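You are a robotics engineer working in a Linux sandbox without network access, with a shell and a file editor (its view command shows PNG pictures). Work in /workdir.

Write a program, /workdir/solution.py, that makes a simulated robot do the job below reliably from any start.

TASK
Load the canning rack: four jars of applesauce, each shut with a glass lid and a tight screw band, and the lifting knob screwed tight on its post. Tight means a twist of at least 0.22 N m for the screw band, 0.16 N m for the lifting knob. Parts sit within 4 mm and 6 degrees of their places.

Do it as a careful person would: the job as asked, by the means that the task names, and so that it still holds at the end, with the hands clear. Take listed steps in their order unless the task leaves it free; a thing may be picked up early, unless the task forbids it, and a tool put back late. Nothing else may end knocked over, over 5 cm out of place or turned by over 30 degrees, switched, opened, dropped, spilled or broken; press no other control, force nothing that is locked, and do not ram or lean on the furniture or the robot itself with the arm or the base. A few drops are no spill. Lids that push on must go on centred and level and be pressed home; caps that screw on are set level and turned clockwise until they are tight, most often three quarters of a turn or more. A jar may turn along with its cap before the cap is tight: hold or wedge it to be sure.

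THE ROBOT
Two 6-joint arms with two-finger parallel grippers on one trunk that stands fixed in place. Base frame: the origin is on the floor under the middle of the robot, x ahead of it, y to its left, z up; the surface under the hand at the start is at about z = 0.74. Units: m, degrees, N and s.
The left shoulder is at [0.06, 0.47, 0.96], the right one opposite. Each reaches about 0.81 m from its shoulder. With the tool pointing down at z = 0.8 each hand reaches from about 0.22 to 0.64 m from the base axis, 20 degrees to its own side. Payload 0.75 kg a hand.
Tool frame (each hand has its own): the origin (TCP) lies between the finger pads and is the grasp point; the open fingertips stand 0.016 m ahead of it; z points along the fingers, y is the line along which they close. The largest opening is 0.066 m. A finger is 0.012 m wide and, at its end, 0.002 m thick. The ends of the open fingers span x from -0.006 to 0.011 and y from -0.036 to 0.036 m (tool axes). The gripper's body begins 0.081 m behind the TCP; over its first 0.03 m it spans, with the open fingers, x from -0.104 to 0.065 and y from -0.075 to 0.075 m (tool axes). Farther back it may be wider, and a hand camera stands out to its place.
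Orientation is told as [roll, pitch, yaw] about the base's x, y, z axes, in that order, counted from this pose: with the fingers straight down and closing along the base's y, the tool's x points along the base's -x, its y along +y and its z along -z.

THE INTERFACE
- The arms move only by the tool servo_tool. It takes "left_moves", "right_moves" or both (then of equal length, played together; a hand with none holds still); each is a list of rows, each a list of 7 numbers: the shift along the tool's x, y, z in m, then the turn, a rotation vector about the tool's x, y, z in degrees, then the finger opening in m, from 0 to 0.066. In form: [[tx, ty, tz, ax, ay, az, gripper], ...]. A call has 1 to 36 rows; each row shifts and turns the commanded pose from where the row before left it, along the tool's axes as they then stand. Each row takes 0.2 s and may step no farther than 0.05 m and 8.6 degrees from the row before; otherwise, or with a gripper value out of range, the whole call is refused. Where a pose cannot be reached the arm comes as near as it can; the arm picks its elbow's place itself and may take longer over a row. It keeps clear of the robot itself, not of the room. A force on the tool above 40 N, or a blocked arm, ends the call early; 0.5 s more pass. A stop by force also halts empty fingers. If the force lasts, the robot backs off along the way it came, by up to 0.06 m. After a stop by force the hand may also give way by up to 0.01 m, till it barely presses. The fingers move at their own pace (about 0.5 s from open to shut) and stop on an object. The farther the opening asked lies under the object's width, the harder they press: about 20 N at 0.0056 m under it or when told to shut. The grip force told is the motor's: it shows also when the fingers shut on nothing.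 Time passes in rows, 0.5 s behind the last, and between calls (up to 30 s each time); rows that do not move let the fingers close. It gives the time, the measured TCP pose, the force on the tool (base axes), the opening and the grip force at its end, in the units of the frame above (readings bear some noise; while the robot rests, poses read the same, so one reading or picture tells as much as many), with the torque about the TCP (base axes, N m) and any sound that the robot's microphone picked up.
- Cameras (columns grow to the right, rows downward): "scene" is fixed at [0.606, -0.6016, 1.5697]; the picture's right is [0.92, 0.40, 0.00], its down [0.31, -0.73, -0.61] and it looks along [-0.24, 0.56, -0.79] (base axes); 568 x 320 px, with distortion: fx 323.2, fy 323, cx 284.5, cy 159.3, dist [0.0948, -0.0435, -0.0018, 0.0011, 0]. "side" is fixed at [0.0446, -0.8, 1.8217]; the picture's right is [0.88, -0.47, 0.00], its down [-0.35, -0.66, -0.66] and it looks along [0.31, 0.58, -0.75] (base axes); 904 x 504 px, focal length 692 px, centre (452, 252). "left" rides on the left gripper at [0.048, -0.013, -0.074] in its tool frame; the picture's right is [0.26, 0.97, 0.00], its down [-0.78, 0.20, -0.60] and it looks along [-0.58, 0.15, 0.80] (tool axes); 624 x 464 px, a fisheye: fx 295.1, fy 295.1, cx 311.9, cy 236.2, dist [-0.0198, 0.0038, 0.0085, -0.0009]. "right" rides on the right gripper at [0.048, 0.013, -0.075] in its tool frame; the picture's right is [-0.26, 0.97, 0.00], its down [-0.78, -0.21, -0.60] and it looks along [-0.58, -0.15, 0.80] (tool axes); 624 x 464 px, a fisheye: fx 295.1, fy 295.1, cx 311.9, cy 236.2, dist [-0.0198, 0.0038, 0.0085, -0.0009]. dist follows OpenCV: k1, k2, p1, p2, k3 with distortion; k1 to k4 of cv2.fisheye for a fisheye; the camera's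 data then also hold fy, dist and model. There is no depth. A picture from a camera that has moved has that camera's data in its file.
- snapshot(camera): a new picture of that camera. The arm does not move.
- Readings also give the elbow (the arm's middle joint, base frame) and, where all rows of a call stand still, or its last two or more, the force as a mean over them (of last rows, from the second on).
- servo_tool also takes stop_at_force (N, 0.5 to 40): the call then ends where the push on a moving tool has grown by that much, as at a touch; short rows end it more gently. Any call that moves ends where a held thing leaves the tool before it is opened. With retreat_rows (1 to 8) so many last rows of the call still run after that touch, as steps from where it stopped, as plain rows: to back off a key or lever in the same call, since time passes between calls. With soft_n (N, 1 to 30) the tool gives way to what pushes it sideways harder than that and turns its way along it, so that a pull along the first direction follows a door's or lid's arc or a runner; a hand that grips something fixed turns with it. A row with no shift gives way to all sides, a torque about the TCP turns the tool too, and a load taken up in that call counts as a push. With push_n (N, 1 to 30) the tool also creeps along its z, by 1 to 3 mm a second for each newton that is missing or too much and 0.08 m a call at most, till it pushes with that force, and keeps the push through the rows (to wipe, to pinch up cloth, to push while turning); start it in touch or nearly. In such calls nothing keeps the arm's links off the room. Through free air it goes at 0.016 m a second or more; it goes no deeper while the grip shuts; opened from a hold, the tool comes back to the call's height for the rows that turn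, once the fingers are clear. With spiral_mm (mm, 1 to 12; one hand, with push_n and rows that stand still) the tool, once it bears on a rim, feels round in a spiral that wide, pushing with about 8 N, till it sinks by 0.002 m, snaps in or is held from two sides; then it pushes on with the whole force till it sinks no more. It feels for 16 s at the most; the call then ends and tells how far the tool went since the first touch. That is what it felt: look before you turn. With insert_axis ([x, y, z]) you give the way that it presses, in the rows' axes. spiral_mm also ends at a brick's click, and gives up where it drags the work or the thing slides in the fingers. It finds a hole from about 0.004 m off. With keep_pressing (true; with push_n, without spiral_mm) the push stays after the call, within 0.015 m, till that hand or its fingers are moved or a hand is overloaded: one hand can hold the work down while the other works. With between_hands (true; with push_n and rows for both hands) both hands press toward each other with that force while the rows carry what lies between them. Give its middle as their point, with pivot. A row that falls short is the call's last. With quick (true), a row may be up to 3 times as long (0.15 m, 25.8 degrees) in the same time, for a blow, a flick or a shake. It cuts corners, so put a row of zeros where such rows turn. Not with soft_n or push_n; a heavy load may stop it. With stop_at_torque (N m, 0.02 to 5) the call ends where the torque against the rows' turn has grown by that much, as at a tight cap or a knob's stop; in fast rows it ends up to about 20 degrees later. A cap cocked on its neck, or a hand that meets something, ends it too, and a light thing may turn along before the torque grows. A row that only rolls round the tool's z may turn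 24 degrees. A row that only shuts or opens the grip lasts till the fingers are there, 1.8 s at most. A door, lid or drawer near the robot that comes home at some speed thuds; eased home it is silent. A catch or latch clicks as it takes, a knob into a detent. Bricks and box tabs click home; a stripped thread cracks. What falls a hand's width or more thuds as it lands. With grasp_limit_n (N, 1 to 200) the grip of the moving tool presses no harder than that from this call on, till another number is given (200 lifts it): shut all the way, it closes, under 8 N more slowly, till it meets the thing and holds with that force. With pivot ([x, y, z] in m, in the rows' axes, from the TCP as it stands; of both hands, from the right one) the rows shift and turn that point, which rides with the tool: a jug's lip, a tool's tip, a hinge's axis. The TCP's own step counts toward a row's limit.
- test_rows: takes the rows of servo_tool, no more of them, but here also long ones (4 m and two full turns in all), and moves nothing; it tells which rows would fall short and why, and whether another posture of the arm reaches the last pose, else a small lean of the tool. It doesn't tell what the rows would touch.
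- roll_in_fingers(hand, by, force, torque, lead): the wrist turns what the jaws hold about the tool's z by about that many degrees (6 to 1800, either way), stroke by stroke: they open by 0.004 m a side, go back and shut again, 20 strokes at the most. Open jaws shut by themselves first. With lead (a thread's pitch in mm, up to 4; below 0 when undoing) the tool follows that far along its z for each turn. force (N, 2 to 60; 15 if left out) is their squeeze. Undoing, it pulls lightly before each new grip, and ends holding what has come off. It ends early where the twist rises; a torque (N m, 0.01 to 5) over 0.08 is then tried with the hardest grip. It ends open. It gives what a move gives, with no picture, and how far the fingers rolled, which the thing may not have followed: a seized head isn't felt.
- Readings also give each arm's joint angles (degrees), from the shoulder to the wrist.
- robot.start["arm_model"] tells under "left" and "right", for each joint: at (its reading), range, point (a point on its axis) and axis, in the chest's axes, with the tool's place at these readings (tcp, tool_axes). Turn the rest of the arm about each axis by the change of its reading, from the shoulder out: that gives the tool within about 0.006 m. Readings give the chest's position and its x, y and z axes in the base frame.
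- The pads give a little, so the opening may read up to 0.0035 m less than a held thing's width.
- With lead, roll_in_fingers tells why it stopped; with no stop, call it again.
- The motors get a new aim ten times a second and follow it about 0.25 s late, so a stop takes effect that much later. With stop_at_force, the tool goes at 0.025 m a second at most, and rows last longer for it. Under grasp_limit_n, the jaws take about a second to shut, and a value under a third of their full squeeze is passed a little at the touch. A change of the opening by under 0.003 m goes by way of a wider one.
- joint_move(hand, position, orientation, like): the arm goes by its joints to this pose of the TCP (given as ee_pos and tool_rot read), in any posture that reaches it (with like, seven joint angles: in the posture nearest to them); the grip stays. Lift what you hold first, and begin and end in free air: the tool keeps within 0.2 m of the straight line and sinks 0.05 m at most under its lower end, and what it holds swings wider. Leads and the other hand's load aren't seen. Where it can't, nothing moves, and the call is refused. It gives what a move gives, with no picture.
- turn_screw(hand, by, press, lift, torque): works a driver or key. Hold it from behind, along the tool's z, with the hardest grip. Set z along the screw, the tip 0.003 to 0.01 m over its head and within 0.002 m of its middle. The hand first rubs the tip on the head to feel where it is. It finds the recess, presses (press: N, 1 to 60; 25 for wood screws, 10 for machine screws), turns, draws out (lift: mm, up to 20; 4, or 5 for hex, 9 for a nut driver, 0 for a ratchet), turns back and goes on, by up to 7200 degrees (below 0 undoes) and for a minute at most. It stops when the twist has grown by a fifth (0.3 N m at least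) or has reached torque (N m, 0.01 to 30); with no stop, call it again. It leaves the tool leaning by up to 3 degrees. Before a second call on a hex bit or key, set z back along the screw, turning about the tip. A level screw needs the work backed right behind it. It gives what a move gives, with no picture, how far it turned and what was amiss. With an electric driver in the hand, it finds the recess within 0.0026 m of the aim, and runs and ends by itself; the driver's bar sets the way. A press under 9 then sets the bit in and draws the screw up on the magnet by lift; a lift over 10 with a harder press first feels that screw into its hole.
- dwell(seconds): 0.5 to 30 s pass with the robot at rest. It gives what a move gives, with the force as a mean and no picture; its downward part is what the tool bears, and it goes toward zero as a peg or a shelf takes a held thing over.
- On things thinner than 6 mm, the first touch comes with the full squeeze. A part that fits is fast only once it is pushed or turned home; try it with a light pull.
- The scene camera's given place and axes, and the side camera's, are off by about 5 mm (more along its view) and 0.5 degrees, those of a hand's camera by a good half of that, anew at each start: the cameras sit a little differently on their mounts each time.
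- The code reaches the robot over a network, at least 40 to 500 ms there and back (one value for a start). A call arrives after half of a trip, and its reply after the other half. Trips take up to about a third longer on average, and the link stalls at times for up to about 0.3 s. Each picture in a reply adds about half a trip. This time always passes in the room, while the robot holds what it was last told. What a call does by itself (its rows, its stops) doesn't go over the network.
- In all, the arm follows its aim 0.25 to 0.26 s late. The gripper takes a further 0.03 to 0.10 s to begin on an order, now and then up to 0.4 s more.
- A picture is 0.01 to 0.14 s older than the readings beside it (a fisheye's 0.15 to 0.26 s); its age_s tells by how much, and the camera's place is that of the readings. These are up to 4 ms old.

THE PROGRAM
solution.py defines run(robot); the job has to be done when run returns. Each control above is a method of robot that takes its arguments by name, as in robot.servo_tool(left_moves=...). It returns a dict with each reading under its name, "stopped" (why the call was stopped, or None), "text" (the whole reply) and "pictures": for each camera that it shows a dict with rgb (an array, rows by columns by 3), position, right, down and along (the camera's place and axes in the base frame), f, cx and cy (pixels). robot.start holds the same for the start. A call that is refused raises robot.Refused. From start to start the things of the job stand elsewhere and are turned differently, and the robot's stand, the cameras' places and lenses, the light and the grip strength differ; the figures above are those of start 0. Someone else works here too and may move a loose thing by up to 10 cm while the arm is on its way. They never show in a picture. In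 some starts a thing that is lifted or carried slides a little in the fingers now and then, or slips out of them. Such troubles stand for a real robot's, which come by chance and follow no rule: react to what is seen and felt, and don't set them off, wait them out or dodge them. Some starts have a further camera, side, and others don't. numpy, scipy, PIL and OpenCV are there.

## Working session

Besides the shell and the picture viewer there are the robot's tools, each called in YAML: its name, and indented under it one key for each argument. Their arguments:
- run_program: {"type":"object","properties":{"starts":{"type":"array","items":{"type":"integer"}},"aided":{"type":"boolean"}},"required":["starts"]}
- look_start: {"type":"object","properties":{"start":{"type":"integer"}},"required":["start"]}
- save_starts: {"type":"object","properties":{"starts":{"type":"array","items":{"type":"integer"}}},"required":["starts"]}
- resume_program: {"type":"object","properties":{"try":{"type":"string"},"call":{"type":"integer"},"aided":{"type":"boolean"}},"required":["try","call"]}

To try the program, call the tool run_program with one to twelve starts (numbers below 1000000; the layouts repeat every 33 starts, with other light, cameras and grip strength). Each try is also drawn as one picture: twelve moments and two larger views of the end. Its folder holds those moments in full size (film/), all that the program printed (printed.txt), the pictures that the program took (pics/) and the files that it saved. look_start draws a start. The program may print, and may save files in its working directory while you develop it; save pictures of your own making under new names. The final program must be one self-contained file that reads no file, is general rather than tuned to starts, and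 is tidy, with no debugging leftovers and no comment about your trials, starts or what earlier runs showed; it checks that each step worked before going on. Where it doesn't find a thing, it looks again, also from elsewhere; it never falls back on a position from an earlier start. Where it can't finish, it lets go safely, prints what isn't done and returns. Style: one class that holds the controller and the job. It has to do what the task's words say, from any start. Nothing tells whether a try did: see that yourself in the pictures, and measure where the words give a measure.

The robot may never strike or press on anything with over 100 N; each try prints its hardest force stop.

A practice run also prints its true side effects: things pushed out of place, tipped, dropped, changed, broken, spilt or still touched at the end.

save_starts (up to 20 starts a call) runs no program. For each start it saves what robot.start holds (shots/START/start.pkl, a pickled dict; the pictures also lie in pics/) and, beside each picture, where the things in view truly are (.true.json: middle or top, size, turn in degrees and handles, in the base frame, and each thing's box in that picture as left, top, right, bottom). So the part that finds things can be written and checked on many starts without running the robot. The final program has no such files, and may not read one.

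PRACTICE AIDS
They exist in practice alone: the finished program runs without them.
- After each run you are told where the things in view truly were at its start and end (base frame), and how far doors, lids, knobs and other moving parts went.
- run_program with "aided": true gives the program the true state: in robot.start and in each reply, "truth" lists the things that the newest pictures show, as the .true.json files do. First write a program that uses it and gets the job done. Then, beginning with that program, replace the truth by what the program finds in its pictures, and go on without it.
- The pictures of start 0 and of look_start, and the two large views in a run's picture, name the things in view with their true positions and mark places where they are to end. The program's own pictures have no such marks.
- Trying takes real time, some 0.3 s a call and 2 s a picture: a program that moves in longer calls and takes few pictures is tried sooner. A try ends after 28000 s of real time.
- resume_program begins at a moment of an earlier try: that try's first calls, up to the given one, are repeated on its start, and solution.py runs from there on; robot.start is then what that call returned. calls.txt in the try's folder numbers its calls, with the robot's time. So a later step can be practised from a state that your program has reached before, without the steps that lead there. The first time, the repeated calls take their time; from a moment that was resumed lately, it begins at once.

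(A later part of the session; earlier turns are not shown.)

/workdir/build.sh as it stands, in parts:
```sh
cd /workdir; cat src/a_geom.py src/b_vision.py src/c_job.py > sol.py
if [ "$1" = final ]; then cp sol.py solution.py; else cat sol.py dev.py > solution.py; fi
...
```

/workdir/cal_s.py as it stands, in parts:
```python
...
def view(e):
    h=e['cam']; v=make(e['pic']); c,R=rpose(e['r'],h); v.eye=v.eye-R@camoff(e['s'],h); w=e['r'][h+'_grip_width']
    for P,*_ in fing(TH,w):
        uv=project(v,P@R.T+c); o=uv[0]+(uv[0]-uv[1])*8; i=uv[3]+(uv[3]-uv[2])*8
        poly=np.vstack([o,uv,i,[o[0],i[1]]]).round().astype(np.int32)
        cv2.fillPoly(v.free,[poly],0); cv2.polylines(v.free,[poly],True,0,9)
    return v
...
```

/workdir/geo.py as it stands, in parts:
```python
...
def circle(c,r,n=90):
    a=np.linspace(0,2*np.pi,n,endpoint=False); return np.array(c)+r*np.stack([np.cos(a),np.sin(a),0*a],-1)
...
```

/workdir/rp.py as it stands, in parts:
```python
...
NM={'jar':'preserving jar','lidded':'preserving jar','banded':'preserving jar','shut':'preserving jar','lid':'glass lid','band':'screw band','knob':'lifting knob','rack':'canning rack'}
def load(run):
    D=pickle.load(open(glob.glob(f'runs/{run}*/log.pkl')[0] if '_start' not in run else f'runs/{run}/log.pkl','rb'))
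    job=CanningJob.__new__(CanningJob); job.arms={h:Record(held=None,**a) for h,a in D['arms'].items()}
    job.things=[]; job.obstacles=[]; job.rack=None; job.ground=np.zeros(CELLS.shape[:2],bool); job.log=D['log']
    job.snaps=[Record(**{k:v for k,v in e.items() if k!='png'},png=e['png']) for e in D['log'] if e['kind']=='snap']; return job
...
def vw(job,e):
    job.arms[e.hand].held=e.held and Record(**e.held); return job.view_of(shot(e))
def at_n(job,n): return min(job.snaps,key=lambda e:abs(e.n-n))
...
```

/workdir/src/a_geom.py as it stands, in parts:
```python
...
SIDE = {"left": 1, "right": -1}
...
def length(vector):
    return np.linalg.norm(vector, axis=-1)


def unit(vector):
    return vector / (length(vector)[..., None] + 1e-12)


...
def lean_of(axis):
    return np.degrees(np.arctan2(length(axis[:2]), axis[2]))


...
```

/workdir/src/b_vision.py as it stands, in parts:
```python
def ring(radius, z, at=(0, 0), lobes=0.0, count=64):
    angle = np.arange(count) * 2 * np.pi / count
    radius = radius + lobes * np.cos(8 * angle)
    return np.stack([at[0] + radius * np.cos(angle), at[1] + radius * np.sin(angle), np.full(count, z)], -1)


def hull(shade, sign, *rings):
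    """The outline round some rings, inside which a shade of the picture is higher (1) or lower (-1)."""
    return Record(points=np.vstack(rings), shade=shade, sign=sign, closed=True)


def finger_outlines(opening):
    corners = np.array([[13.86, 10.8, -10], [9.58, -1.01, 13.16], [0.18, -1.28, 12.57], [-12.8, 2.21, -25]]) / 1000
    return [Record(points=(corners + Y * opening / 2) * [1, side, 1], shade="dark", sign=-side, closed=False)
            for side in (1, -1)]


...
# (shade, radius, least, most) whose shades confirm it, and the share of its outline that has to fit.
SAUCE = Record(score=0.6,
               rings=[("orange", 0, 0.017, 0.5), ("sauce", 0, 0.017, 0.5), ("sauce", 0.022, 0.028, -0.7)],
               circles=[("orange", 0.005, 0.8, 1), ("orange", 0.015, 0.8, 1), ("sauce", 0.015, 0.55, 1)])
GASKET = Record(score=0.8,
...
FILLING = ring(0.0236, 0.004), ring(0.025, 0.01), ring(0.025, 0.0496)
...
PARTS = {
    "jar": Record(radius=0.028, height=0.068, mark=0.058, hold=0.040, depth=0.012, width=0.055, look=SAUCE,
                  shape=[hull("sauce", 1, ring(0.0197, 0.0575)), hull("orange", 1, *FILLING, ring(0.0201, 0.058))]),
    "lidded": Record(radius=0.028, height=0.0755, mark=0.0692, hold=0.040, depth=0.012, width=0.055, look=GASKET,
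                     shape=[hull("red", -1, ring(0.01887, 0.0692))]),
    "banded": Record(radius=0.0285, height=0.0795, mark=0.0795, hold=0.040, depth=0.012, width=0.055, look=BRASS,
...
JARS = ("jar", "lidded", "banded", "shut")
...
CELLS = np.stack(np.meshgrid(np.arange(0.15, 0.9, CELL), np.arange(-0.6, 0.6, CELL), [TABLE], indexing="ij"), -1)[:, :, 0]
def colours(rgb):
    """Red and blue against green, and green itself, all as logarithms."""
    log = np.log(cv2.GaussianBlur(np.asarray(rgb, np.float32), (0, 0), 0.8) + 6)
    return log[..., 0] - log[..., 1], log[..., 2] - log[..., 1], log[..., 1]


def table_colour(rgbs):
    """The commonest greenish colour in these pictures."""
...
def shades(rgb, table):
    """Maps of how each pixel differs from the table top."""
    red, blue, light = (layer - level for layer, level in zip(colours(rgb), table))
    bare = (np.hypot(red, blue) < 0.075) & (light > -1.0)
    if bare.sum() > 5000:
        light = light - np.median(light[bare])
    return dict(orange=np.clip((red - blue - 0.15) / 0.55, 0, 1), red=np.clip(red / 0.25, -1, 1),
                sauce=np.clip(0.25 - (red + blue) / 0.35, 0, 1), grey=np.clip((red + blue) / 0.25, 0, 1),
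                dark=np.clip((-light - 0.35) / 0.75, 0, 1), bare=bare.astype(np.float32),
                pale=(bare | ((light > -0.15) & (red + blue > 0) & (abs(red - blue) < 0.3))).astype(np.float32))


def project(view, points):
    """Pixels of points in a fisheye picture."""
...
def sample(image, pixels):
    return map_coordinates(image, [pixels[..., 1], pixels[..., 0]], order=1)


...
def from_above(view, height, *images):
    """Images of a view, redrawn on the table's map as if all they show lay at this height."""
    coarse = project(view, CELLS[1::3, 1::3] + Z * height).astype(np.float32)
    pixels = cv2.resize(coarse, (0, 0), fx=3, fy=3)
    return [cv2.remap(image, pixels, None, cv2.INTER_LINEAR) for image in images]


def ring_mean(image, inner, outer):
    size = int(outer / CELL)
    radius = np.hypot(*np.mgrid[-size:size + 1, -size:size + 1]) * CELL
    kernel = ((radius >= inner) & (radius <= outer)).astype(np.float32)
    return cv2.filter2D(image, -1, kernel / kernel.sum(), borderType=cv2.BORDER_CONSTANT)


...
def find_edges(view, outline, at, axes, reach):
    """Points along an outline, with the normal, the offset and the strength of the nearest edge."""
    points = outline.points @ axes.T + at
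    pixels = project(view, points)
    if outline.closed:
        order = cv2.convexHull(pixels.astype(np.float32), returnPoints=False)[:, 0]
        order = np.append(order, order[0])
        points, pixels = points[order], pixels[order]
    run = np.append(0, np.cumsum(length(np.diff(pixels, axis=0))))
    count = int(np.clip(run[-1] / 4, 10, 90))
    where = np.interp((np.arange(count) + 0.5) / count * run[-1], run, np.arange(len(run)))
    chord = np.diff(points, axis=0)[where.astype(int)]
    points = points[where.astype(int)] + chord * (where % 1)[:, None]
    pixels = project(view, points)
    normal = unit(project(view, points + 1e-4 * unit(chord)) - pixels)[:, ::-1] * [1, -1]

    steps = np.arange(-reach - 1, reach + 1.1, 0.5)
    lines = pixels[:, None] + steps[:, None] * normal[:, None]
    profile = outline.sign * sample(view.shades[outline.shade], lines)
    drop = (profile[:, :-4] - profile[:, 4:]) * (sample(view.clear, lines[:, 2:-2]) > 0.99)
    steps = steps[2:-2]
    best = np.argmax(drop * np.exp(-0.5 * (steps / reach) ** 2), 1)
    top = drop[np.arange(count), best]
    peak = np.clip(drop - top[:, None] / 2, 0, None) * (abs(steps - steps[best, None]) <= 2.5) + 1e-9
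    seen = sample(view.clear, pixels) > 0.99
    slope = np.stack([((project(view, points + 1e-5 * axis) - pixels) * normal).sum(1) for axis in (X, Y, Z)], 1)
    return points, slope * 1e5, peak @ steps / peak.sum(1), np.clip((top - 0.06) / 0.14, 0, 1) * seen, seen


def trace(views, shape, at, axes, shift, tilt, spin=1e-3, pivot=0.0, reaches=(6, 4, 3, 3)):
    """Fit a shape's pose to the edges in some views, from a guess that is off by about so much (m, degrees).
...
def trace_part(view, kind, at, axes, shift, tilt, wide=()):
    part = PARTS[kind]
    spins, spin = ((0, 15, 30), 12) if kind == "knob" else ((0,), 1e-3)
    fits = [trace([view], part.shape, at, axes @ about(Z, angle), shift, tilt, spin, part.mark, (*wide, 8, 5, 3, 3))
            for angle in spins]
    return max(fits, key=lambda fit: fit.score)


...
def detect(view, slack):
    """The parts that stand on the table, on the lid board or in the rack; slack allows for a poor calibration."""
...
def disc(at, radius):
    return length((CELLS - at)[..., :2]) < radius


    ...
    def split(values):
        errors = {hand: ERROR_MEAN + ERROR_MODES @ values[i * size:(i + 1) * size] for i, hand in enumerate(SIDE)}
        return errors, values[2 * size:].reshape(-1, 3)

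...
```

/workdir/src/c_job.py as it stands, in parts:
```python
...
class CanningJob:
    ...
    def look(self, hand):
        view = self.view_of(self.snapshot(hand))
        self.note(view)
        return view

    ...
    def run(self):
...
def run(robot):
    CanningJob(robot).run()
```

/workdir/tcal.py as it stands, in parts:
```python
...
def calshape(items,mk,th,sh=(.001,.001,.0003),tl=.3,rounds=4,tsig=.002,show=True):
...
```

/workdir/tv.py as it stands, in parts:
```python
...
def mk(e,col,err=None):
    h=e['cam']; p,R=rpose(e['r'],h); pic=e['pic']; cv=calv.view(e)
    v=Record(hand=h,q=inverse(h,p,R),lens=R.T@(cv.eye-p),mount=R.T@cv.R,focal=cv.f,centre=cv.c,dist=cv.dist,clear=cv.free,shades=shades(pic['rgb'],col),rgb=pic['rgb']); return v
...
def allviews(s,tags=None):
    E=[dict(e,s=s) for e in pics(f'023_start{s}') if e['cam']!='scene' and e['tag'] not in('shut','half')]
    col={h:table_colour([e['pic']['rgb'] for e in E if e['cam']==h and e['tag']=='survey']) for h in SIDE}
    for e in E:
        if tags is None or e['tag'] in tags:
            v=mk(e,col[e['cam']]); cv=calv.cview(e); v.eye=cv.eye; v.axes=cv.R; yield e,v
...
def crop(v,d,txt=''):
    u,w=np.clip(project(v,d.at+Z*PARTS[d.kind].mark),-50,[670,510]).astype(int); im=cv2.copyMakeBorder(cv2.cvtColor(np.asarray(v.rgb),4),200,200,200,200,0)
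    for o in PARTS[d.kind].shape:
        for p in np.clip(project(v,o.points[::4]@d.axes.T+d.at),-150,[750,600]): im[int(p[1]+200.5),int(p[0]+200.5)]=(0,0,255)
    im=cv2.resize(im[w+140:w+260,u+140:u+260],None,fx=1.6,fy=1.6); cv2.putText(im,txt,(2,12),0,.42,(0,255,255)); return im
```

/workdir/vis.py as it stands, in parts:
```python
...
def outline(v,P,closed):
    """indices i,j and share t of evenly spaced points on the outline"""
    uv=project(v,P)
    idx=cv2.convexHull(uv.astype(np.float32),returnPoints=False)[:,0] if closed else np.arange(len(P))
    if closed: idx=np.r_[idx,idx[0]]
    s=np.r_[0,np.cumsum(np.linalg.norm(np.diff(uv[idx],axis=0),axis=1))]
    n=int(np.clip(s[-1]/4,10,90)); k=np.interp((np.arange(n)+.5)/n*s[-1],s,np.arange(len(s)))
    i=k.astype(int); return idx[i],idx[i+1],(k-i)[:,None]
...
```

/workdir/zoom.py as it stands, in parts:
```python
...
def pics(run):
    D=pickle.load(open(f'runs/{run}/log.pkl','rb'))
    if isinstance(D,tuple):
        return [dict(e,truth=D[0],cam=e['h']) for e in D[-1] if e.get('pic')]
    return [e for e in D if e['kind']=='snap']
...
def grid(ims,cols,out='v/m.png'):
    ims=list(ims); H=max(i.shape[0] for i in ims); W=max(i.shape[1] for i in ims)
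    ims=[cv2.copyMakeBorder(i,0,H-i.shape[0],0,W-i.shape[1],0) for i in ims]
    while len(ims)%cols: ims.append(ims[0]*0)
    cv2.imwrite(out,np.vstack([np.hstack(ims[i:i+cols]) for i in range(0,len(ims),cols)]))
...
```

View /workdir/start0/pics/000_scene.png

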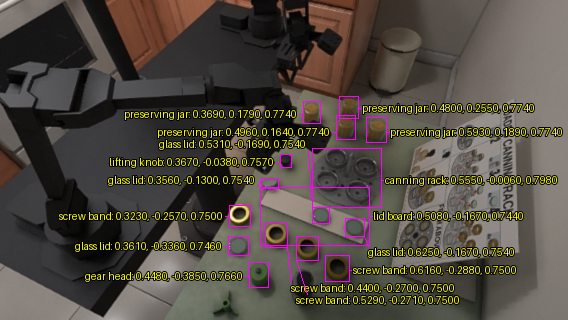

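```bash
cd /workdir; python rp.py 024_start0:4,6,8,10,16,37,39,46; cat > t11.py <<'E'
from rp import *
def dbg(v,kind,t):
    part=PARTS[kind]; at=np.array(t['centre'])-Z*(.034 if kind in JARS else part.height/2)
    ang=lean_of(v.eye-at-Z*part.mark); vis=(sample(v.clear,project(v,ring(.022,part.mark)+at))>.99).mean()
    if ang>60 or vis<.8: return
    names={n for n,*_ in part.look.rings}; L=dict(zip(names,from_above(v,part.mark+.003,*(v.shades[n] for n in names))))
    m=sum(w*ring_mean(L[n],i,o) for n,i,o,w in part.look.rings); d=disc(at,.015); cell=CELLS[d][m[d].argmax()]
    f=trace_part(v,kind,cell+Z*.003,np.eye(3),.02,1)
    return 'ang%d rng%.2f m%.2f cell%s free%s sc%.2f'%(ang,length(v.eye-at),m[d].max(),((cell-at)*1000).round()[:2],((f.at-at)*1000).round(),f.score)
for r in('024_start0','024_start1','024_start2'):
    job=load(r)
    for e in job.snaps[:20]:
        v=vw(job,e); D=detect(v,0)
        for t in e.truth:
            if t['name']==NM['jar']:
                w=dbg(v,'jar',t)
                if w: print(r[-1],e.n,'HIT ' if any(length((d.at-t['centre'])[:2])<.015 for d in D) else 'miss',w)
E
python t11.py | head -60
```

```text
0 6 HIT  ang40 rng0.40 m0.72 cell[-3.  1.] free[  1.  -8. -12.] sc0.74
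0 6 HIT  ang27 rng0.35 m0.71 cell[-2. -0.] free[ -0.  -4. -11.] sc0.72
0 10 HIT  ang25 rng0.30 m0.72 cell[-1.  1.] free[ 1. -1. -8.] sc0.71
0 10 HIT  ang21 rng0.29 m0.70 cell[-2.  2.] free[  2.   5. -10.] sc0.68
0 12 miss ang36 rng0.35 m0.59 cell[-3.  1.] free[  7.   7. -14.] sc0.67
0 14 miss ang54 rng0.47 m0.43 cell[-10.  -2.] free[ 10.  10. -13.] sc0.65
0 14 HIT  ang37 rng0.36 m0.69 cell[-4.  3.] free[-0.  8. -7.] sc0.77
0 16 miss ang30 rng0.29 m0.65 cell[-1. -2.] free[ 4. -3. -8.] sc0.61
0 16 HIT  ang25 rng0.28 m0.68 cell[0. 2.] free[ 2.  2. -5.] sc0.70
0 16 miss ang45 rng0.33 m0.45 cell[-3.  1.] free[ 16.  -2. -16.] sc0.63
0 16 miss ang12 rng0.26 m0.60 cell[4. 1.] free[-3. -0.  1.] sc0.52
0 28 miss ang47 rng0.41 m0.68 cell[-1. -4.] free[-1.  5. -4.] sc0.74
0 28 miss ang55 rng0.47 m0.65 cell[-2. -3.] free[-1.  9. -7.] sc0.69
0 30 miss ang38 rng0.37 m0.70 cell[-1. -2.] free[-0.  5. -8.] sc0.88
0 37 miss ang45 rng0.21 m0.72 cell[-1.  1.] free[-5. -9. -7.] sc0.66
0 37 miss ang47 rng0.21 m0.51 cell[-5.  1.] free[-2. -4. -4.] sc0.66
0 37 miss ang57 rng0.24 m0.30 cell[-1.  1.] free[-7. -3. -3.] sc0.62
0 39 miss ang44 rng0.23 m0.71 cell[-1.  1.] free[-4. -7. -6.] sc0.66
0 39 HIT  ang43 rng0.23 m0.60 cell[-5.  1.] free[-2. -4. -4.] sc0.75
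0 39 miss ang53 rng0.27 m0.35 cell[-1. -2.] free[-7. -4. -4.] sc0.59
0 41 miss ang41 rng0.27 m0.69 cell[-1.  1.] free[ -5. -10.  -9.] sc0.78
0 41 HIT  ang40 rng0.26 m0.63 cell[-3.  1.] free[-2. -4. -5.] sc0.77
0 41 miss ang50 rng0.30 m0.41 cell[-1. -2.] free[-8. -4. -5.] sc0.62
0 46 miss ang41 rng0.21 m0.51 cell[ 3. -3.] free[-6. -6. -6.] sc0.49
0 46 miss ang51 rng0.24 m0.61 cell[-5.  1.] free[-2. -5. -4.] sc0.70
0 48 miss ang39 rng0.24 m0.51 cell[ 3. -3.] free[-7. -5. -6.] sc0.51
0 48 HIT  ang47 rng0.26 m0.62 cell[-5.  1.] free[-3. -5. -5.] sc0.72
0 48 miss ang59 rng0.33 m0.39 cell[9. 3.] free[-15. -11. -11.] sc0.71
0 50 miss ang48 rng0.31 m0.64 cell[-1.  1.] free[-5. -7. -8.] sc0.69
0 50 miss ang36 rng0.27 m0.50 cell[ 3. -3.] free[-8. -5. -8.] sc0.54
0 50 HIT  ang43 rng0.29 m0.64 cell[-3.  3.] free[-3. -6. -7.] sc0.75
0 50 miss ang56 rng0.35 m0.39 cell[1. 1.] free[-15. -10. -13.] sc0.71
1 4 miss ang59 rng0.55 m0.54 cell[-6.  2.] free[13. -8. -6.] sc0.83
1 6 HIT  ang38 rng0.40 m0.66 cell[ 0. -2.] free[ 2. -7. -7.] sc0.93
1 6 HIT  ang34 rng0.38 m0.67 cell[-2. -3.] free[-0. -6. -6.] sc0.97
1 8 HIT  ang37 rng0.33 m0.62 cell[ 2. -3.] free[ 1. -3. -2.] sc0.87
1 10 HIT  ang10 rng0.29 m0.71 cell[ 1. -0.] free[-1. -1. -3.] sc0.77
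1 12 miss ang46 rng0.41 m0.52 cell[ 2. -0.] free[ 7.  2. -7.] sc0.78
1 14 miss ang16 rng0.33 m0.72 cell[-0. -0.] free[  3.  -1. -14.] sc0.77
1 14 miss ang58 rng0.54 m0.51 cell[-11.  -3.] free[ 13.   6. -10.] sc0.80
1 16 HIT  ang33 rng0.30 m0.61 cell[ 0. -2.] free[ 4. -2. -6.] sc0.81
1 16 HIT  ang47 rng0.35 m0.65 cell[-0.  5.] free[-3. -7. -7.] sc0.84
1 16 HIT  ang15 rng0.27 m0.69 cell[-2.  2.] free[ 1. -3. -7.] sc0.71
1 16 miss ang54 rng0.40 m0.48 cell[-6. -0.] free[ 9. -2. -7.] sc0.81
1 28 HIT  ang50 rng0.44 m0.71 cell[-2. -4.] free[ 1.  7. -8.] sc0.86
1 28 miss ang49 rng0.43 m0.73 cell[ 1. -3.] free[-0.  4. -5.] sc0.84
1 28 miss ang56 rng0.50 m0.54 cell[-6. -5.] free[  9.  10. -12.] sc0.84
1 30 miss ang16 rng0.33 m0.71 cell[-0. -0.] free[  3.  -1. -13.] sc0.77
1 30 HIT  ang43 rng0.40 m0.63 cell[-2. -0.] free[ 2.  3. -7.] sc0.85
1 32 HIT  ang45 rng0.34 m0.72 cell[-0. -3.] free[-2.  3. -2.] sc0.87
2 4 HIT  ang36 rng0.36 m0.73 cell[-2. -2.] free[-1. -6. -6.] sc0.85
2 4 HIT  ang51 rng0.45 m0.67 cell[-3.  1.] free[-2. -8. -6.] sc0.81
2 6 HIT  ang42 rng0.41 m0.64 cell[-5.  1.] free[ 0. -8. -9.] sc0.83
2 10 miss ang18 rng0.29 m0.75 cell[-1. -1.] free[ -1.  -6. -13.] sc0.64
2 14 HIT  ang41 rng0.38 m0.78 cell[-2. -4.] free[-1.  5. -9.] sc0.87
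2 14 miss ang19 rng0.32 m0.75 cell[-3.  1.] free[  2.   8. -24.] sc0.76
2 14 miss ang48 rng0.42 m0.50 cell[-5. -4.] free[  5.   3. -12.] sc0.68
2 16 HIT  ang23 rng0.27 m0.75 cell[-1. -1.] free[-1. -3. -4.] sc0.75
2 16 miss ang36 rng0.30 m0.61 cell[-2. -1.] free[ 3. -3. -7.] sc0.69
2 28 HIT  ang44 rng0.39 m0.67 cell[-3. -1.] free[-5.  6. -6.] sc0.80
```

View /workdir/v/m.png

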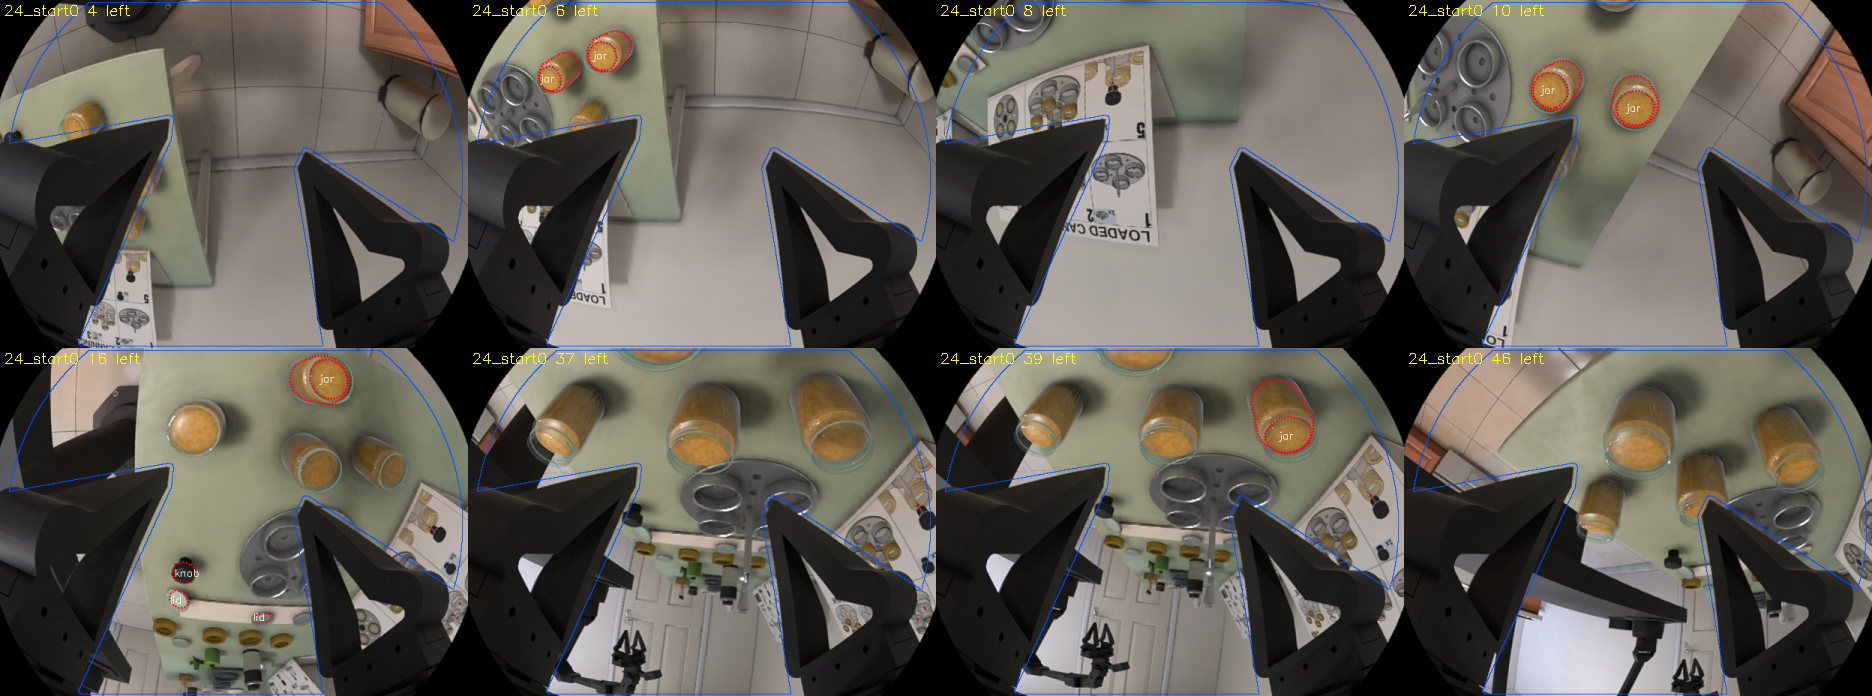

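```bash
cd /workdir; cat > t12.py <<'E'
from rp import *
ims=[]
for r,n in (('024_start0',37),('024_start0',16),('024_start0',46),('024_start1',16),('024_start2',14),('024_start2',16)):
    job=load(r); e=at_n(job,n); v=vw(job,e)
    T=[t for t in e.truth if t['name']==NM['jar']]
    T=[t for t in T if sample(v.clear,project(v,np.array([t['centre']])))>.9]
    T.sort(key=lambda t:length(t['centre']-v.eye))
    for t in T[:2]:
        c=project(v,np.array(t['centre'])+Z*.005).astype(int); h=int(295*.06/length(t['centre']-v.eye))
        red,blue,light=(l-lv for l,lv in zip(colours(v.rgb),job.arms[e.hand].table))
        L=[cv2.cvtColor(v.rgb,4)]+[cv2.cvtColor(np.uint8(np.clip(x,0,1)*255),8) for x in (v.shades['orange'],v.shades['sauce'],(red-blue)/1.6,.5-(red+blue)/1.2,-blue/1.)]
        row=[]
        for im in L:
            im=cv2.copyMakeBorder(im,200,200,200,200,0)[c[1]+200-h:c[1]+200+h,c[0]+200-h:c[0]+200+h]; k=150/(2*h)
            im=cv2.resize(im,(150,150),interpolation=cv2.INTER_CUBIC)
            if len(row) in(1,2):
              for o in PARTS['jar'].shape:
                for p in project(v,find_edges(v,o,np.array(t['centre'])-Z*.034,np.eye(3),3)[0]): cv2.circle(im,tuple(((p-c+h+.5)*k-.5).round().astype(int).tolist()),0,(0,0,255),-1)
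            row.append(im)
        ims.append(np.hstack(row))
grid(ims,2)
E
python t12.py
```

```text
(no output)
```

View /workdir/v/m.png

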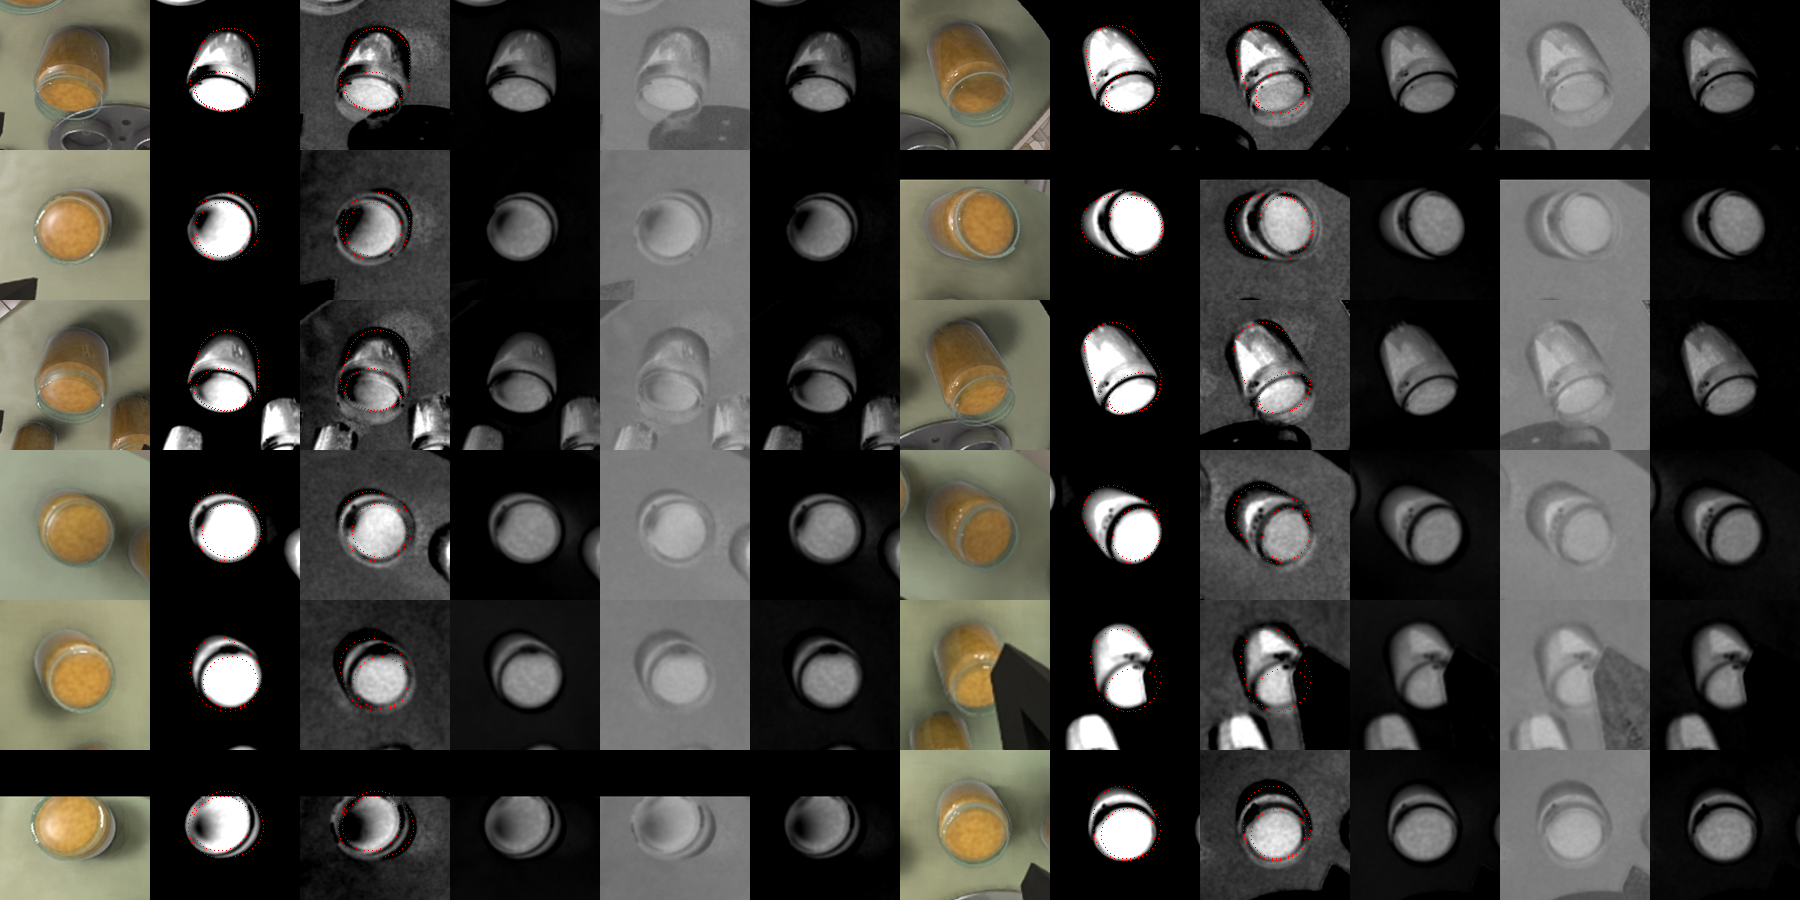

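```bash
cd /workdir; cat tcal.py calv.py | head -70
```

```text
from tv import *
def calshape(items,mk,th,sh=(.001,.001,.0003),tl=.3,rounds=4,tsig=.002,show=True):
    th=np.array(th,float); th0=th.copy()
    for rd in range(rounds):
        S=mk(th); H=np.eye(len(th))/tsig**2; g=-(th-th0)/tsig**2; fits=[]
        dS=[mk(th+2e-4*e) for e in np.eye(len(th))]
        for v,at,ax in items:
            f=trace([v],S,at,ax,sh,tl,pivot=.03,reaches=(6,4,3,3)); fits.append(f)
            A=[];B=[];r=[];w=[]
            for m,o in enumerate(S):
                P,sl,off,st,seen=find_edges(v,o,f.at,f.axes,3)
                W=o.points@f.axes.T+f.at; k=length(P[:,None]-W).argsort(1)[:,:2]
                dd=length(P[:,None]-W[k]); ww=dd[:,::-1]/(dd.sum(1)[:,None]+1e-12)
                B.append(np.stack([((((d[m].points-o.points)@f.axes.T/2e-4)[k]*ww[...,None]).sum(1)*sl).sum(1) for d in dS],1))
                A.append(np.hstack([sl,np.cross(P-f.at,sl)[:,:2]])); r.append(off); w.append(st/(1+(off/1.5)**2)**2)
            A,B,r,w=map(np.concatenate,(A,B,r,w)); sg=np.r_[np.broadcast_to(sh,3),np.radians([tl,tl])]; x=np.r_[f.at-at,0,0]
            Hi=np.linalg.inv(A.T@(A*w[:,None])+np.diag(sg**-2.)); Hab=A.T@(B*w[:,None]); ga=A.T@(w*r)-x/sg**2
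            H+=B.T@(B*w[:,None])-Hab.T@Hi@Hab; g+=B.T@(w*r)-Hab.T@Hi@ga
        th=th+np.linalg.solve(H,g)
    if show: print(np.round(th*1000,2),'score',np.percentile([f.score for f in fits],[0,10,50]),'xy',np.percentile([length((f.at-i[1])[:2])*1000 for f,i in zip(fits,items)],[50,90,100]))
    return th,fits
def big(v,shape,at,axes,txt='',half=100,k=1.5,ctr=.04):
    u,w=project(v,at+axes[:,2]*ctr).astype(int); im=cv2.copyMakeBorder(cv2.cvtColor(np.asarray(v.rgb),4),400,400,400,400,0)
    im=cv2.resize(im[w+400-half:w+400+half,u+400-half:u+400+half],None,fx=k,fy=k,interpolation=cv2.INTER_CUBIC)
    for o in shape:
        P,sl,off,st,seen=find_edges(v,o,at,axes,3)
        for p,f,s,e in zip(project(v,P),off,st,seen):
            cv2.circle(im,(int((p[0]-u+half+.5)*k),int((p[1]-w+half+.5)*k)),1,(255,0,0) if not e else (0,255,0) if s>.5 and abs(f)<1.4 else (0,0,255),-1)
    cv2.putText(im,txt,(2,12),0,.45,(0,255,255)); return im
from cal_s import *
from lib2 import ik,fk
from kin import grav
keys,XK,CK=pickle.load(open('kin.pkl','rb'))
def flex(q,c=CK):
    g=grav(q); return np.array([0,c[0]*(g[0]*.6+g[1]*.3+g[2]*.1),c[1]*(g[1]*.75+g[2]*.25),0,c[2]*g[2],0])
def cview(e):
    v=view(e); h=e['cam']; x=XK[keys.index((f"023_start{e['s']}",h))]; p,R=rpose(e['r'],h); q=ik(h,p,R)
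    p1,R1=fk(h,q+x[:6]+flex(q)); p1=p1+x[9:]/1000
    v.eye=p1+R1@R.T@(v.eye-p); v.R=R1@rv(np.radians(x[6:9]))@R.T@v.R; v.tcp=p1,R1; return v
def rect(v,P,im):
    uv=project(v,P).astype(np.float32); return cv2.remap(im,uv[...,0],uv[...,1],cv2.INTER_LINEAR)
```

```bash
cd /workdir; cat > t13.py <<'E'
from tcal import *
from multiprocessing import Pool
def lin(x): return (np.asarray(x,np.float32)/255)**2.2
def one(s):
    E=[dict(e,s=s) for e in pics(f'023_start{s}') if e['cam']!='scene' and e['tag']=='survey']
    col={h:table_colour([e['pic']['rgb'] for e in E if e['cam']==h]) for h in SIDE}
    out=[]
    for e,v in allviews(s):
        T=[np.array(t['centre'])-Z*.034 for t in e['truth'] if t['name']==NM['jar']]
        T=[a for a in T if (sample(v.clear,project(v,ring(.024,.058)+a))>.99).mean()>.9 and lean_of(v.eye-a-Z*.058)<55 and length(v.eye-a)<.4]
        if not T: continue
        red,blue,light=(l-lv for l,lv in zip(colours(v.rgb),col[v.hand]))
        R,B=np.exp(2.2*(red+light)),np.exp(2.2*(blue+light))
        v.shades=dict(orange=v.shades['orange'],sauce=v.shades['sauce'],amber=(red-blue)/1.1,nb=-blue/.7,lin=np.sqrt(np.clip(R-B,0,9)+.05)/1.2,dif=np.exp(red+light)-np.exp(blue+light))
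        v.shades={k:np.float16(x) for k,x in v.shades.items()}; v.clear=np.float16(v.clear)
        out.append((v,T))
    return out
if __name__=='__main__':
    D=sum(Pool(2).map(one,calv.S8),[]); print(len(D),sum(len(t) for v,t in D)); pickle.dump(D,open('/tmp/jars.pkl','wb'))
E
python t13.py
cat > t14.py <<'E'
from tcal import *
from multiprocessing import Pool
D=pickle.load(open('/tmp/jars.pkl','rb'))
def items(names):
    I=[]
    for v,T in D:
        w=Record(**vars(v)); w.shades={k:np.float32(v.shades[k]) for k in names}; w.clear=np.float32(v.clear)
        I+=[(w,a,np.eye(3)) for a in T]
    return I
def ev(I,S,name):
    rng=np.random.default_rng(0); O=[]
    for v,a,ax in I:
        f=trace([v],S,a+rng.normal(0,.002,3),ax,.02,1,pivot=.058,reaches=(8,5,3,3)); ray=unit(a+Z*.058-v.eye); d=f.at+f.axes[:,2]*.058-a-Z*.058
        O.append((length(a+Z*.058-v.eye),d@ray*1000,length((d-ray*d[2]/ray[2])[:2])*1000,f.score))
    O=np.array(O); s=name
    for lo,hi in((0,.2),(.2,.4)):
        o=O[(O[:,0]>lo)&(O[:,0]<hi)]; s+='\n   n%d along%s xy%s sc%s'%(len(o),np.percentile(o[:,1],[2,10,50,90,98]).round(1),np.percentile(o[:,2],[50,90,98]),np.percentile(o[:,3],[2,10,50]))
    return s
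def one(k):
    if k=='cur': return ev(items(['orange','sauce']),PARTS['jar'].shape,k)
    I=items([k]); mk=lambda t:[hull(k,1,ring(t[0],t[1]))]
    th,f=calshape([i for i in I if length(i[0].eye-i[1])<.28],mk,[.0197,.0578],show=False,rounds=3)
    return ev(I,mk(th),k+str(th*1000))
if __name__=='__main__':
    for s in Pool(2).imap(one,['cur','orange','amber','nb','lin','dif','sauce']): print(s)
E
python t14.py
```

```text
122 173
cur
   n90 along[-2.9 -2.   0.2  4.9  9. ] xy[0.85 2.03 3.23] sc[0.61 0.69 0.78]
   n83 along[ 1.4  2.4  7.  12.4 25.9] xy[0.92 2.6  4.35] sc[0.66 0.71 0.83]
orange[19.93 58.13]
   n90 along[-16.5 -13.5  -4.9   6.4  12.6] xy[0.98 1.63 3.88] sc[0.69 0.76 0.85]
   n83 along[-24.5 -16.9   1.3  15.5  21.3] xy[0.82 1.96 4.29] sc[0.52 0.72 0.92]
amber[19.87 58.2 ]
   n90 along[-17.2 -15.   -6.1   6.1  13.1] xy[0.94 1.8  3.17] sc[0.6  0.73 0.83]
   n83 along[-26.6 -19.3  -0.7  14.5  22.8] xy[0.97 2.09 2.9 ] sc[0.53 0.74 0.92]
nb[19.81 57.83]
   n90 along[-15.5 -11.5  -5.5   5.6  12.4] xy[1.19 2.07 4.1 ] sc[0.54 0.72 0.83]
   n83 along[-26.5 -15.6   0.7  14.2  21.1] xy[0.98 2.27 3.91] sc[0.5  0.74 0.93]
lin[20.14 57.69]
   n90 along[-17.4 -15.3  -8.7   5.6  13. ] xy[0.92 2.06 3.62] sc[0.46 0.63 0.81]
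   n83 along[-25.1 -17.7   0.1  11.5  18.7] xy[1.55 2.63 4.03] sc[0.44 0.49 0.73]
dif[19.98 57.58]
   n90 along[-16.7 -15.3  -6.3   7.7  14.3] xy[1.07 2.09 3.73] sc[0.52 0.64 0.79]
   n83 along[-23.6 -16.3   3.6  16.9  22.1] xy[1.25 2.55 4.38] sc[0.45 0.67 0.86]
sauce[19.68 57.27]
   n90 along[-9.8 -2.9 -0.1  7.2 10.2] xy[1.22 2.5  6.41] sc[0.48 0.62 0.74]
   n83 along[-7.3 -1.3  7.7 16.2 20.8] xy[0.92 2.24 6.79] sc[0.51 0.57 0.86]
```

```bash
cd /workdir; python - <<'E'
import re
s=open('src/b_vision.py').read()
s=s.replace("""    points = outline.points @ axes.T + at
    pixels = project(view, points)
    if outline.closed:""","""    points = outline.points @ axes.T + at
    if outline.rim is not None:
        near = (outline.points * [1, 1, 0]) @ axes.T @ (view.eye - at) > 0
        points[near] = outline.rim[near] @ axes.T + at
    pixels = project(view, points)
    if outline.closed:""")
open('src/b_vision.py','w').write(s)
s=open('src/a_geom.py').read()+'\0'+open('src/b_vision.py').read()
s=s.replace('''def hull(shade, sign, *rings):
    """The outline round some rings, inside which a shade of the picture is higher (1) or lower (-1)."""
    return Record(points=np.vstack(rings), shade=shade, sign=sign, closed=True)''','''def hull(shade, sign, *rings, rim=None):
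    """The outline round some rings, inside which a shade of the picture is higher (1) or lower (-1).

    A ring at the bottom of a recess is bounded, on the camera's side, by the recess's rim.
    """
    return Record(points=np.vstack(rings), shade=shade, sign=sign, closed=True, rim=rim)''')
s=s.replace('''shade="dark", sign=-side, closed=False)
            for side in (1, -1)]''','''shade="dark", sign=-side, closed=False,
                   rim=None) for side in (1, -1)]''')
a,b=s.split('\0'); open('src/a_geom.py','w').write(a); open('src/b_vision.py','w').write(b)
E
cat > t15.py <<'E'
from t14 import *
from scipy.optimize import minimize
def one(k):
    I=items([k]); J=[i for i in I if length(i[0].eye-i[1])<.3]
    # mean edge offsets (mm) by side and view angle, for the plain disc
    rows=[]
    for v,a,ax in J:
        P,sl,off,st,seen=find_edges(v,hull(k,1,ring(.0198,.058)),a,ax,8)
        rad=unit((P-a)*[1,1,0]); c=rad@unit((v.eye-a)*[1,1,0]); ang=lean_of(v.eye-a-Z*.058)
        mm=off/(sl*rad).sum(1)*1000
        rows+=[(ang,ci,m) for ci,m,s in zip(c,mm,st) if s>.5]
    R=np.array(rows); s=k
    for lo,hi in((0,15),(15,25),(25,35),(35,45),(45,55)):
        s+='\n  %d-%d '%(lo,hi)
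        for c0,c1 in((-1,-.8),(-.8,-.3),(-.3,.3),(.3,.8),(.8,1)):
            m=R[(R[:,0]>lo)&(R[:,0]<hi)&(R[:,1]>c0)&(R[:,1]<c1),2]; s+=' %-20s'%(np.percentile(m,[15,50,85]).round(1) if len(m) else '')
    return s
if __name__=='__main__':
    for s in Pool(2).imap(one,['orange','amber','sauce']): print(s)
E
python t15.py
```

```text
orange
  0-15                                                                                                          
  15-25  [0.1 1.  2. ]        [0.8 1.8 2.7]        [0.1 2.2 3.5]        [1.5 2.4 3.2]        [-0.4  1.3  2.4]    
  25-35  [-0.4  0.3  1.4]     [0.3 1.2 2.2]        [-0.2  0.9  2.7]     [0.4 1.8 2.7]        [-0.7  0.5  1.4]    
  35-45  [-1.8 -0.8  0. ]     [-0.6  0.1  0.8]     [-0.2  0.8  2.5]     [-0.7  0.5  1.4]     [-2.  -0.9  0.3]    
  45-55  [-4.  -2.5 -0.6]     [-2.2 -1.   0.2]     [-1.   0.2  1.2]     [-2.4 -0.9  0.3]     [-4.4 -2.9 -1.2]    
amber
  0-15                                                                                                          
  15-25  [0.6 1.5 2.5]        [1.4 2.3 3.1]        [0.1 2.4 3.5]        [1.5 2.5 3.2]        [0.3 1.5 2.6]       
  25-35  [-0.1  0.6  1.7]     [0.7 1.6 2.6]        [-0.2  1.   2.9]     [0.5 1.9 2.8]        [-0.6  0.7  1.7]    
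  35-45  [-1.7 -0.5  0.4]     [-0.4  0.5  1.4]     [-0.3  1.1  2.9]     [-0.4  0.6  1.6]     [-1.9 -0.8  0.4]    
  45-55  [-3.5 -2.1 -0.3]     [-1.9 -0.7  0.5]     [-0.6  0.5  1.8]     [-2.4 -0.9  0.4]     [-4.4 -2.9 -1.3]    
sauce
  0-15                                                                                                          
  15-25  [-1.5 -0.6  1. ]     [-1.6 -0.8  0.1]     [-1.1 -0.3  0.5]     [0.7 2.  2.9]        [-1.4  0.9  2.1]    
  25-35  [-1.5 -0.4  1.5]     [-1.5 -0.8  0.3]     [-1.1 -0.3  0.5]     [-0.2  1.3  2.3]     [-1.3  0.2  1.1]    
  35-45  [-3.  -1.5  0.5]     [-1.5 -0.7  0.2]     [-0.9 -0.3  1.4]     [-1.3 -0.   0.9]     [-2.5 -1.3 -0.4]    
  45-55  [-6.2 -4.   3.2]     [-4.3 -2.3 -0.5]     [-1.6 -0.6  0.5]     [-2.5 -1.2  0. ]     [-4.5 -3.  -1.2]    
```

```bash
cd /workdir; cat > t16.py <<'E'
from t14 import *
I=items(['orange','amber','sauce'])
def ev2(S,name):
    rng=np.random.default_rng(0); O=[]
    for v,a,ax in I:
        f=trace([v],S,a+rng.normal(0,.002,3)*[1,1,0],ax,(.005,.005,.0005),1,pivot=.058,reaches=(8,5,3,3)); ray=unit(a+Z*.058-v.eye); d=f.at+f.axes[:,2]*.058-a-Z*.058
        g=trace([v],S,f.at,ax,.02,1,pivot=.058,reaches=(8,5,3,3))
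        O.append((length(a+Z*.058-v.eye),(g.at-a)@ray*1000,length(d[:2])*1000,f.score,d[:2]@unit(ray[:2])*1000))
    O=np.array(O); s='%-28s'%name
    for lo,hi in((0,.2),(.2,.4)):
        o=O[(O[:,0]>lo)&(O[:,0]<hi)]; s+=' | along%s xy%s b%.1f sc%s'%(np.percentile(o[:,1],[5,50,95]).round(),np.percentile(o[:,2],[50,90,98]).round(1),np.median(o[:,4]),np.percentile(o[:,3],[2,50]))
    return s
def lens(k,r,dz,z=.058): return hull(k,1,ring(r,z-dz),rim=ring(r,z+dz))
body=PARTS['jar'].shape[1]; sd=PARTS['jar'].shape[0]
V={'cur':PARTS['jar'].shape,'disc':[hull('orange',1,ring(.02,.058))]}
for r,dz in((.0215,.003),(.022,.004),(.0225,.005)):
    V['lens %g %g'%(r,dz)]=[lens('orange',r,dz)]
V['lens amber']=[lens('amber',.022,.004)]
V['lens+body']=[lens('orange',.022,.004),body]
V['lens+sd']=[lens('orange',.022,.004),sd]
V['lens+sd+body']=[lens('orange',.022,.004),sd,body]
def one(k): return ev2(V[k],k)
if __name__=='__main__':
    for s in Pool(2).imap(one,V): print(s)
E
python t16.py
```

```text
cur                          | along[-2.  0.  6.] xy[1.  1.7 3.2] b-0.5 sc[0.61 0.76] | along[ 2.  7. 15.] xy[0.9 1.7 2.6] b-0.4 sc[0.56 0.79]
disc                         | along[-14.  -5.  10.] xy[1.3 2.9 4. ] b-0.1 sc[0.52 0.72] | along[-19.   3.  19.] xy[1.3 3.4 5.6] b0.8 sc[0.47 0.82]
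lens 0.0215 0.003            | along[-9. -5.  5.] xy[1.3 2.4 3.2] b0.4 sc[0.59 0.84] | along[-9.  3. 19.] xy[1.1 2.1 3.4] b0.9 sc[0.46 0.96]
lens 0.022 0.004             | along[-6. -4.  2.] xy[0.9 1.9 3.5] b0.4 sc[0.67 0.9 ] | along[-5.  4. 16.] xy[1.  2.2 3.2] b0.8 sc[0.65 0.96]
lens 0.0225 0.005            | along[-4. -2.  2.] xy[1.  2.  5.3] b0.5 sc[0.62 0.96] | along[-0.  5. 11.] xy[1.1 2.2 3. ] b0.9 sc[0.6  0.92]
lens amber                   | along[-8. -5.  2.] xy[1.1 2.  3.8] b0.4 sc[0.47 0.79] | along[-6.  3. 13.] xy[1.3 2.3 3.1] b1.2 sc[0.68 0.96]
lens+body                    | along[-4. -2.  1.] xy[0.8 1.5 3.3] b0.1 sc[0.66 0.82] | along[-0.  4. 11.] xy[0.8 1.7 2.2] b0.5 sc[0.64 0.85]
lens+sd                      | along[-5. -2.  4.] xy[0.9 1.8 3.4] b0.1 sc[0.5  0.76] | along[-3.  6. 19.] xy[0.9 2.1 3.1] b0.8 sc[0.46 0.82]
lens+sd+body                 | along[-3. -0.  2.] xy[0.8 1.6 3.3] b0.0 sc[0.58 0.77] | along[ 1.  6. 13.] xy[0.8 1.6 2.2] b0.4 sc[0.57 0.82]
```

```bash
cd /workdir; python - <<'E'
s=open('src/b_vision.py').read(); a=open('src/a_geom.py').read()
both=a+'\0'+s
def rep(x,y):
    global both
    assert both.count(x)==1,(both.count(x),x); both=both.replace(x,y)
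rep('''shape=[hull("sauce", 1, ring(0.0197, 0.0575)), hull("orange", 1, *FILLING, ring(0.0201, 0.058))]),''',
'''shape=[hull("orange", 1, ring(0.0223, 0.0533), rim=ring(0.0223, 0.0627)),
                         hull("orange", 1, *FILLING, ring(0.0201, 0.058))]),''')
rep('''SAUCE = Record(score=0.6,''','''SAUCE = Record(score=0.5,''')
rep('''circles=[("orange", 0.005, 0.8, 1), ("orange", 0.015, 0.8, 1), ("sauce", 0.015, 0.55, 1)])''',
'''circles=[("orange", 0.005, 0.3, 1), ("orange", 0.013, 0.5, 1), ("sauce", 0.012, 0.2, 1)])''')
rep('''    bare = (np.hypot(red, blue) < 0.075) & (light > -1.0)
    if bare.sum() > 5000:
        light = light - np.median(light[bare])
''','''    for _ in range(2):
        bare = (np.hypot(red + blue, 0.5 * (red - blue)) < 0.1) & (light > -1.0)
        if bare.sum() > 5000:
            red, blue, light = (layer - np.median(layer[bare]) for layer in (red, blue, light))
''')
a,b=both.split('\0'); open('src/a_geom.py','w').write(a); open('src/b_vision.py','w').write(b)
E
cat > ev.py <<'E'
# detection statistics over recorded pictures: python ev.py 023 024 ...
import sys
from rp import *
import tv
from multiprocessing import Pool
from collections import Counter
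def views(run):
    if run.startswith('023'):
        for i,(e,v) in enumerate(tv.allviews(int(run.split('start')[1]))): yield i,e['truth'],v
    else:
        job=load(run)
        for e in job.snaps[:MAXN]:
            if e.truth: yield e.n,e.truth,vw(job,e)
MAXN=30
def one(run):
    out=[]
    for n,T,v in views(run):
        DD=detect(v,0); used=set()
        for t in T:
            k={b:a for a,b in NM.items() if a in('jar','lid','band','knob')}.get(t['name'])
            if not k: continue
            part=PARTS[k]; at=np.array(t['centre'])-Z*part.height/2
            if at[2]>.76: continue
            ds=[d for d in DD if NM[d.kind]==t['name'] and length((d.at+d.axes[:,2]*part.height/2-t['centre'])[:2])<.015]; used|=set(map(id,ds))
            ang=lean_of(v.eye-at-Z*part.mark); rng=length(v.eye-at-Z*part.mark)
            vis=(sample(v.clear,project(v,np.vstack([ring(part.radius,z) for z in(0,part.height)])+at))>.99).mean()
            if ds: out.append(('hit',k,rng,ang,length((ds[0].at+ds[0].axes[:,2]*part.height/2-t['centre'])[:2])*1000,vis))
            elif ang<52 and vis>.9 and rng<.4:
                im=tv.crop(v,Record(kind=k,at=at,axes=np.eye(3)),'%s/%d %s a%d r%d'%(run[9:],n,k,ang,rng*100)); out.append(('miss',k,rng,ang,im,run,n))
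        for d in DD:
            if id(d) not in used: out.append(('false',d.kind,d.range,0,tv.crop(v,d,'F %s/%d %s'%(run[9:],n,d.kind)),run,n))
    return out
if __name__=='__main__':
    runs=[d[5:] for r in sys.argv[1:] for d in sorted(glob.glob(f'runs/{r}*'))]
    O=sum(Pool(2).map(one,runs,1),[]); print(sorted(Counter((o[1],o[0]) for o in O).items()))
    for k in('jar','lid','band','knob'):
        print(k,*[np.percentile([o[4] for o in O if o[:2]==('hit',k) and lo<o[2]<hi] or [0],[50,90,100]).round(1) for lo,hi in((0,.22),(.22,.35),(.35,.6))])
    B=sorted([o for o in O if o[0]=='false'],key=lambda o:o[2])[:16]; B+=sorted([o for o in O if o[0]=='miss'],key=lambda o:o[2])[:40-len(B)]
    grid([o[4] for o in B],10)
E
time python ev.py 023 024
```

```text
[(('band', 'hit'), 324), (('jar', 'hit'), 344), (('jar', 'miss'), 11), (('knob', 'hit'), 69), (('knob', 'miss'), 4), (('lid', 'false'), 1), (('lid', 'hit'), 423), (('lid', 'miss'), 11), (('lidded', 'false'), 5)]
jar [1.  2.7 4.5] [1.2 2.7 5.2] [1.8 4.4 8.1]
lid [0.6 1.6 6.1] [1.9 4.5 6.5] [1.9 5.6 9.7]
band [0.5 1.1 2.1] [0.9 2.6 3.8] [1.1 2.9 5.6]
knob [1.  1.4 2. ] [1.3 3.1 4.1] [ 2.9  6.3 11.2]
real	1m6.568s
user	2m1.835s
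sys	0m1.137s
```

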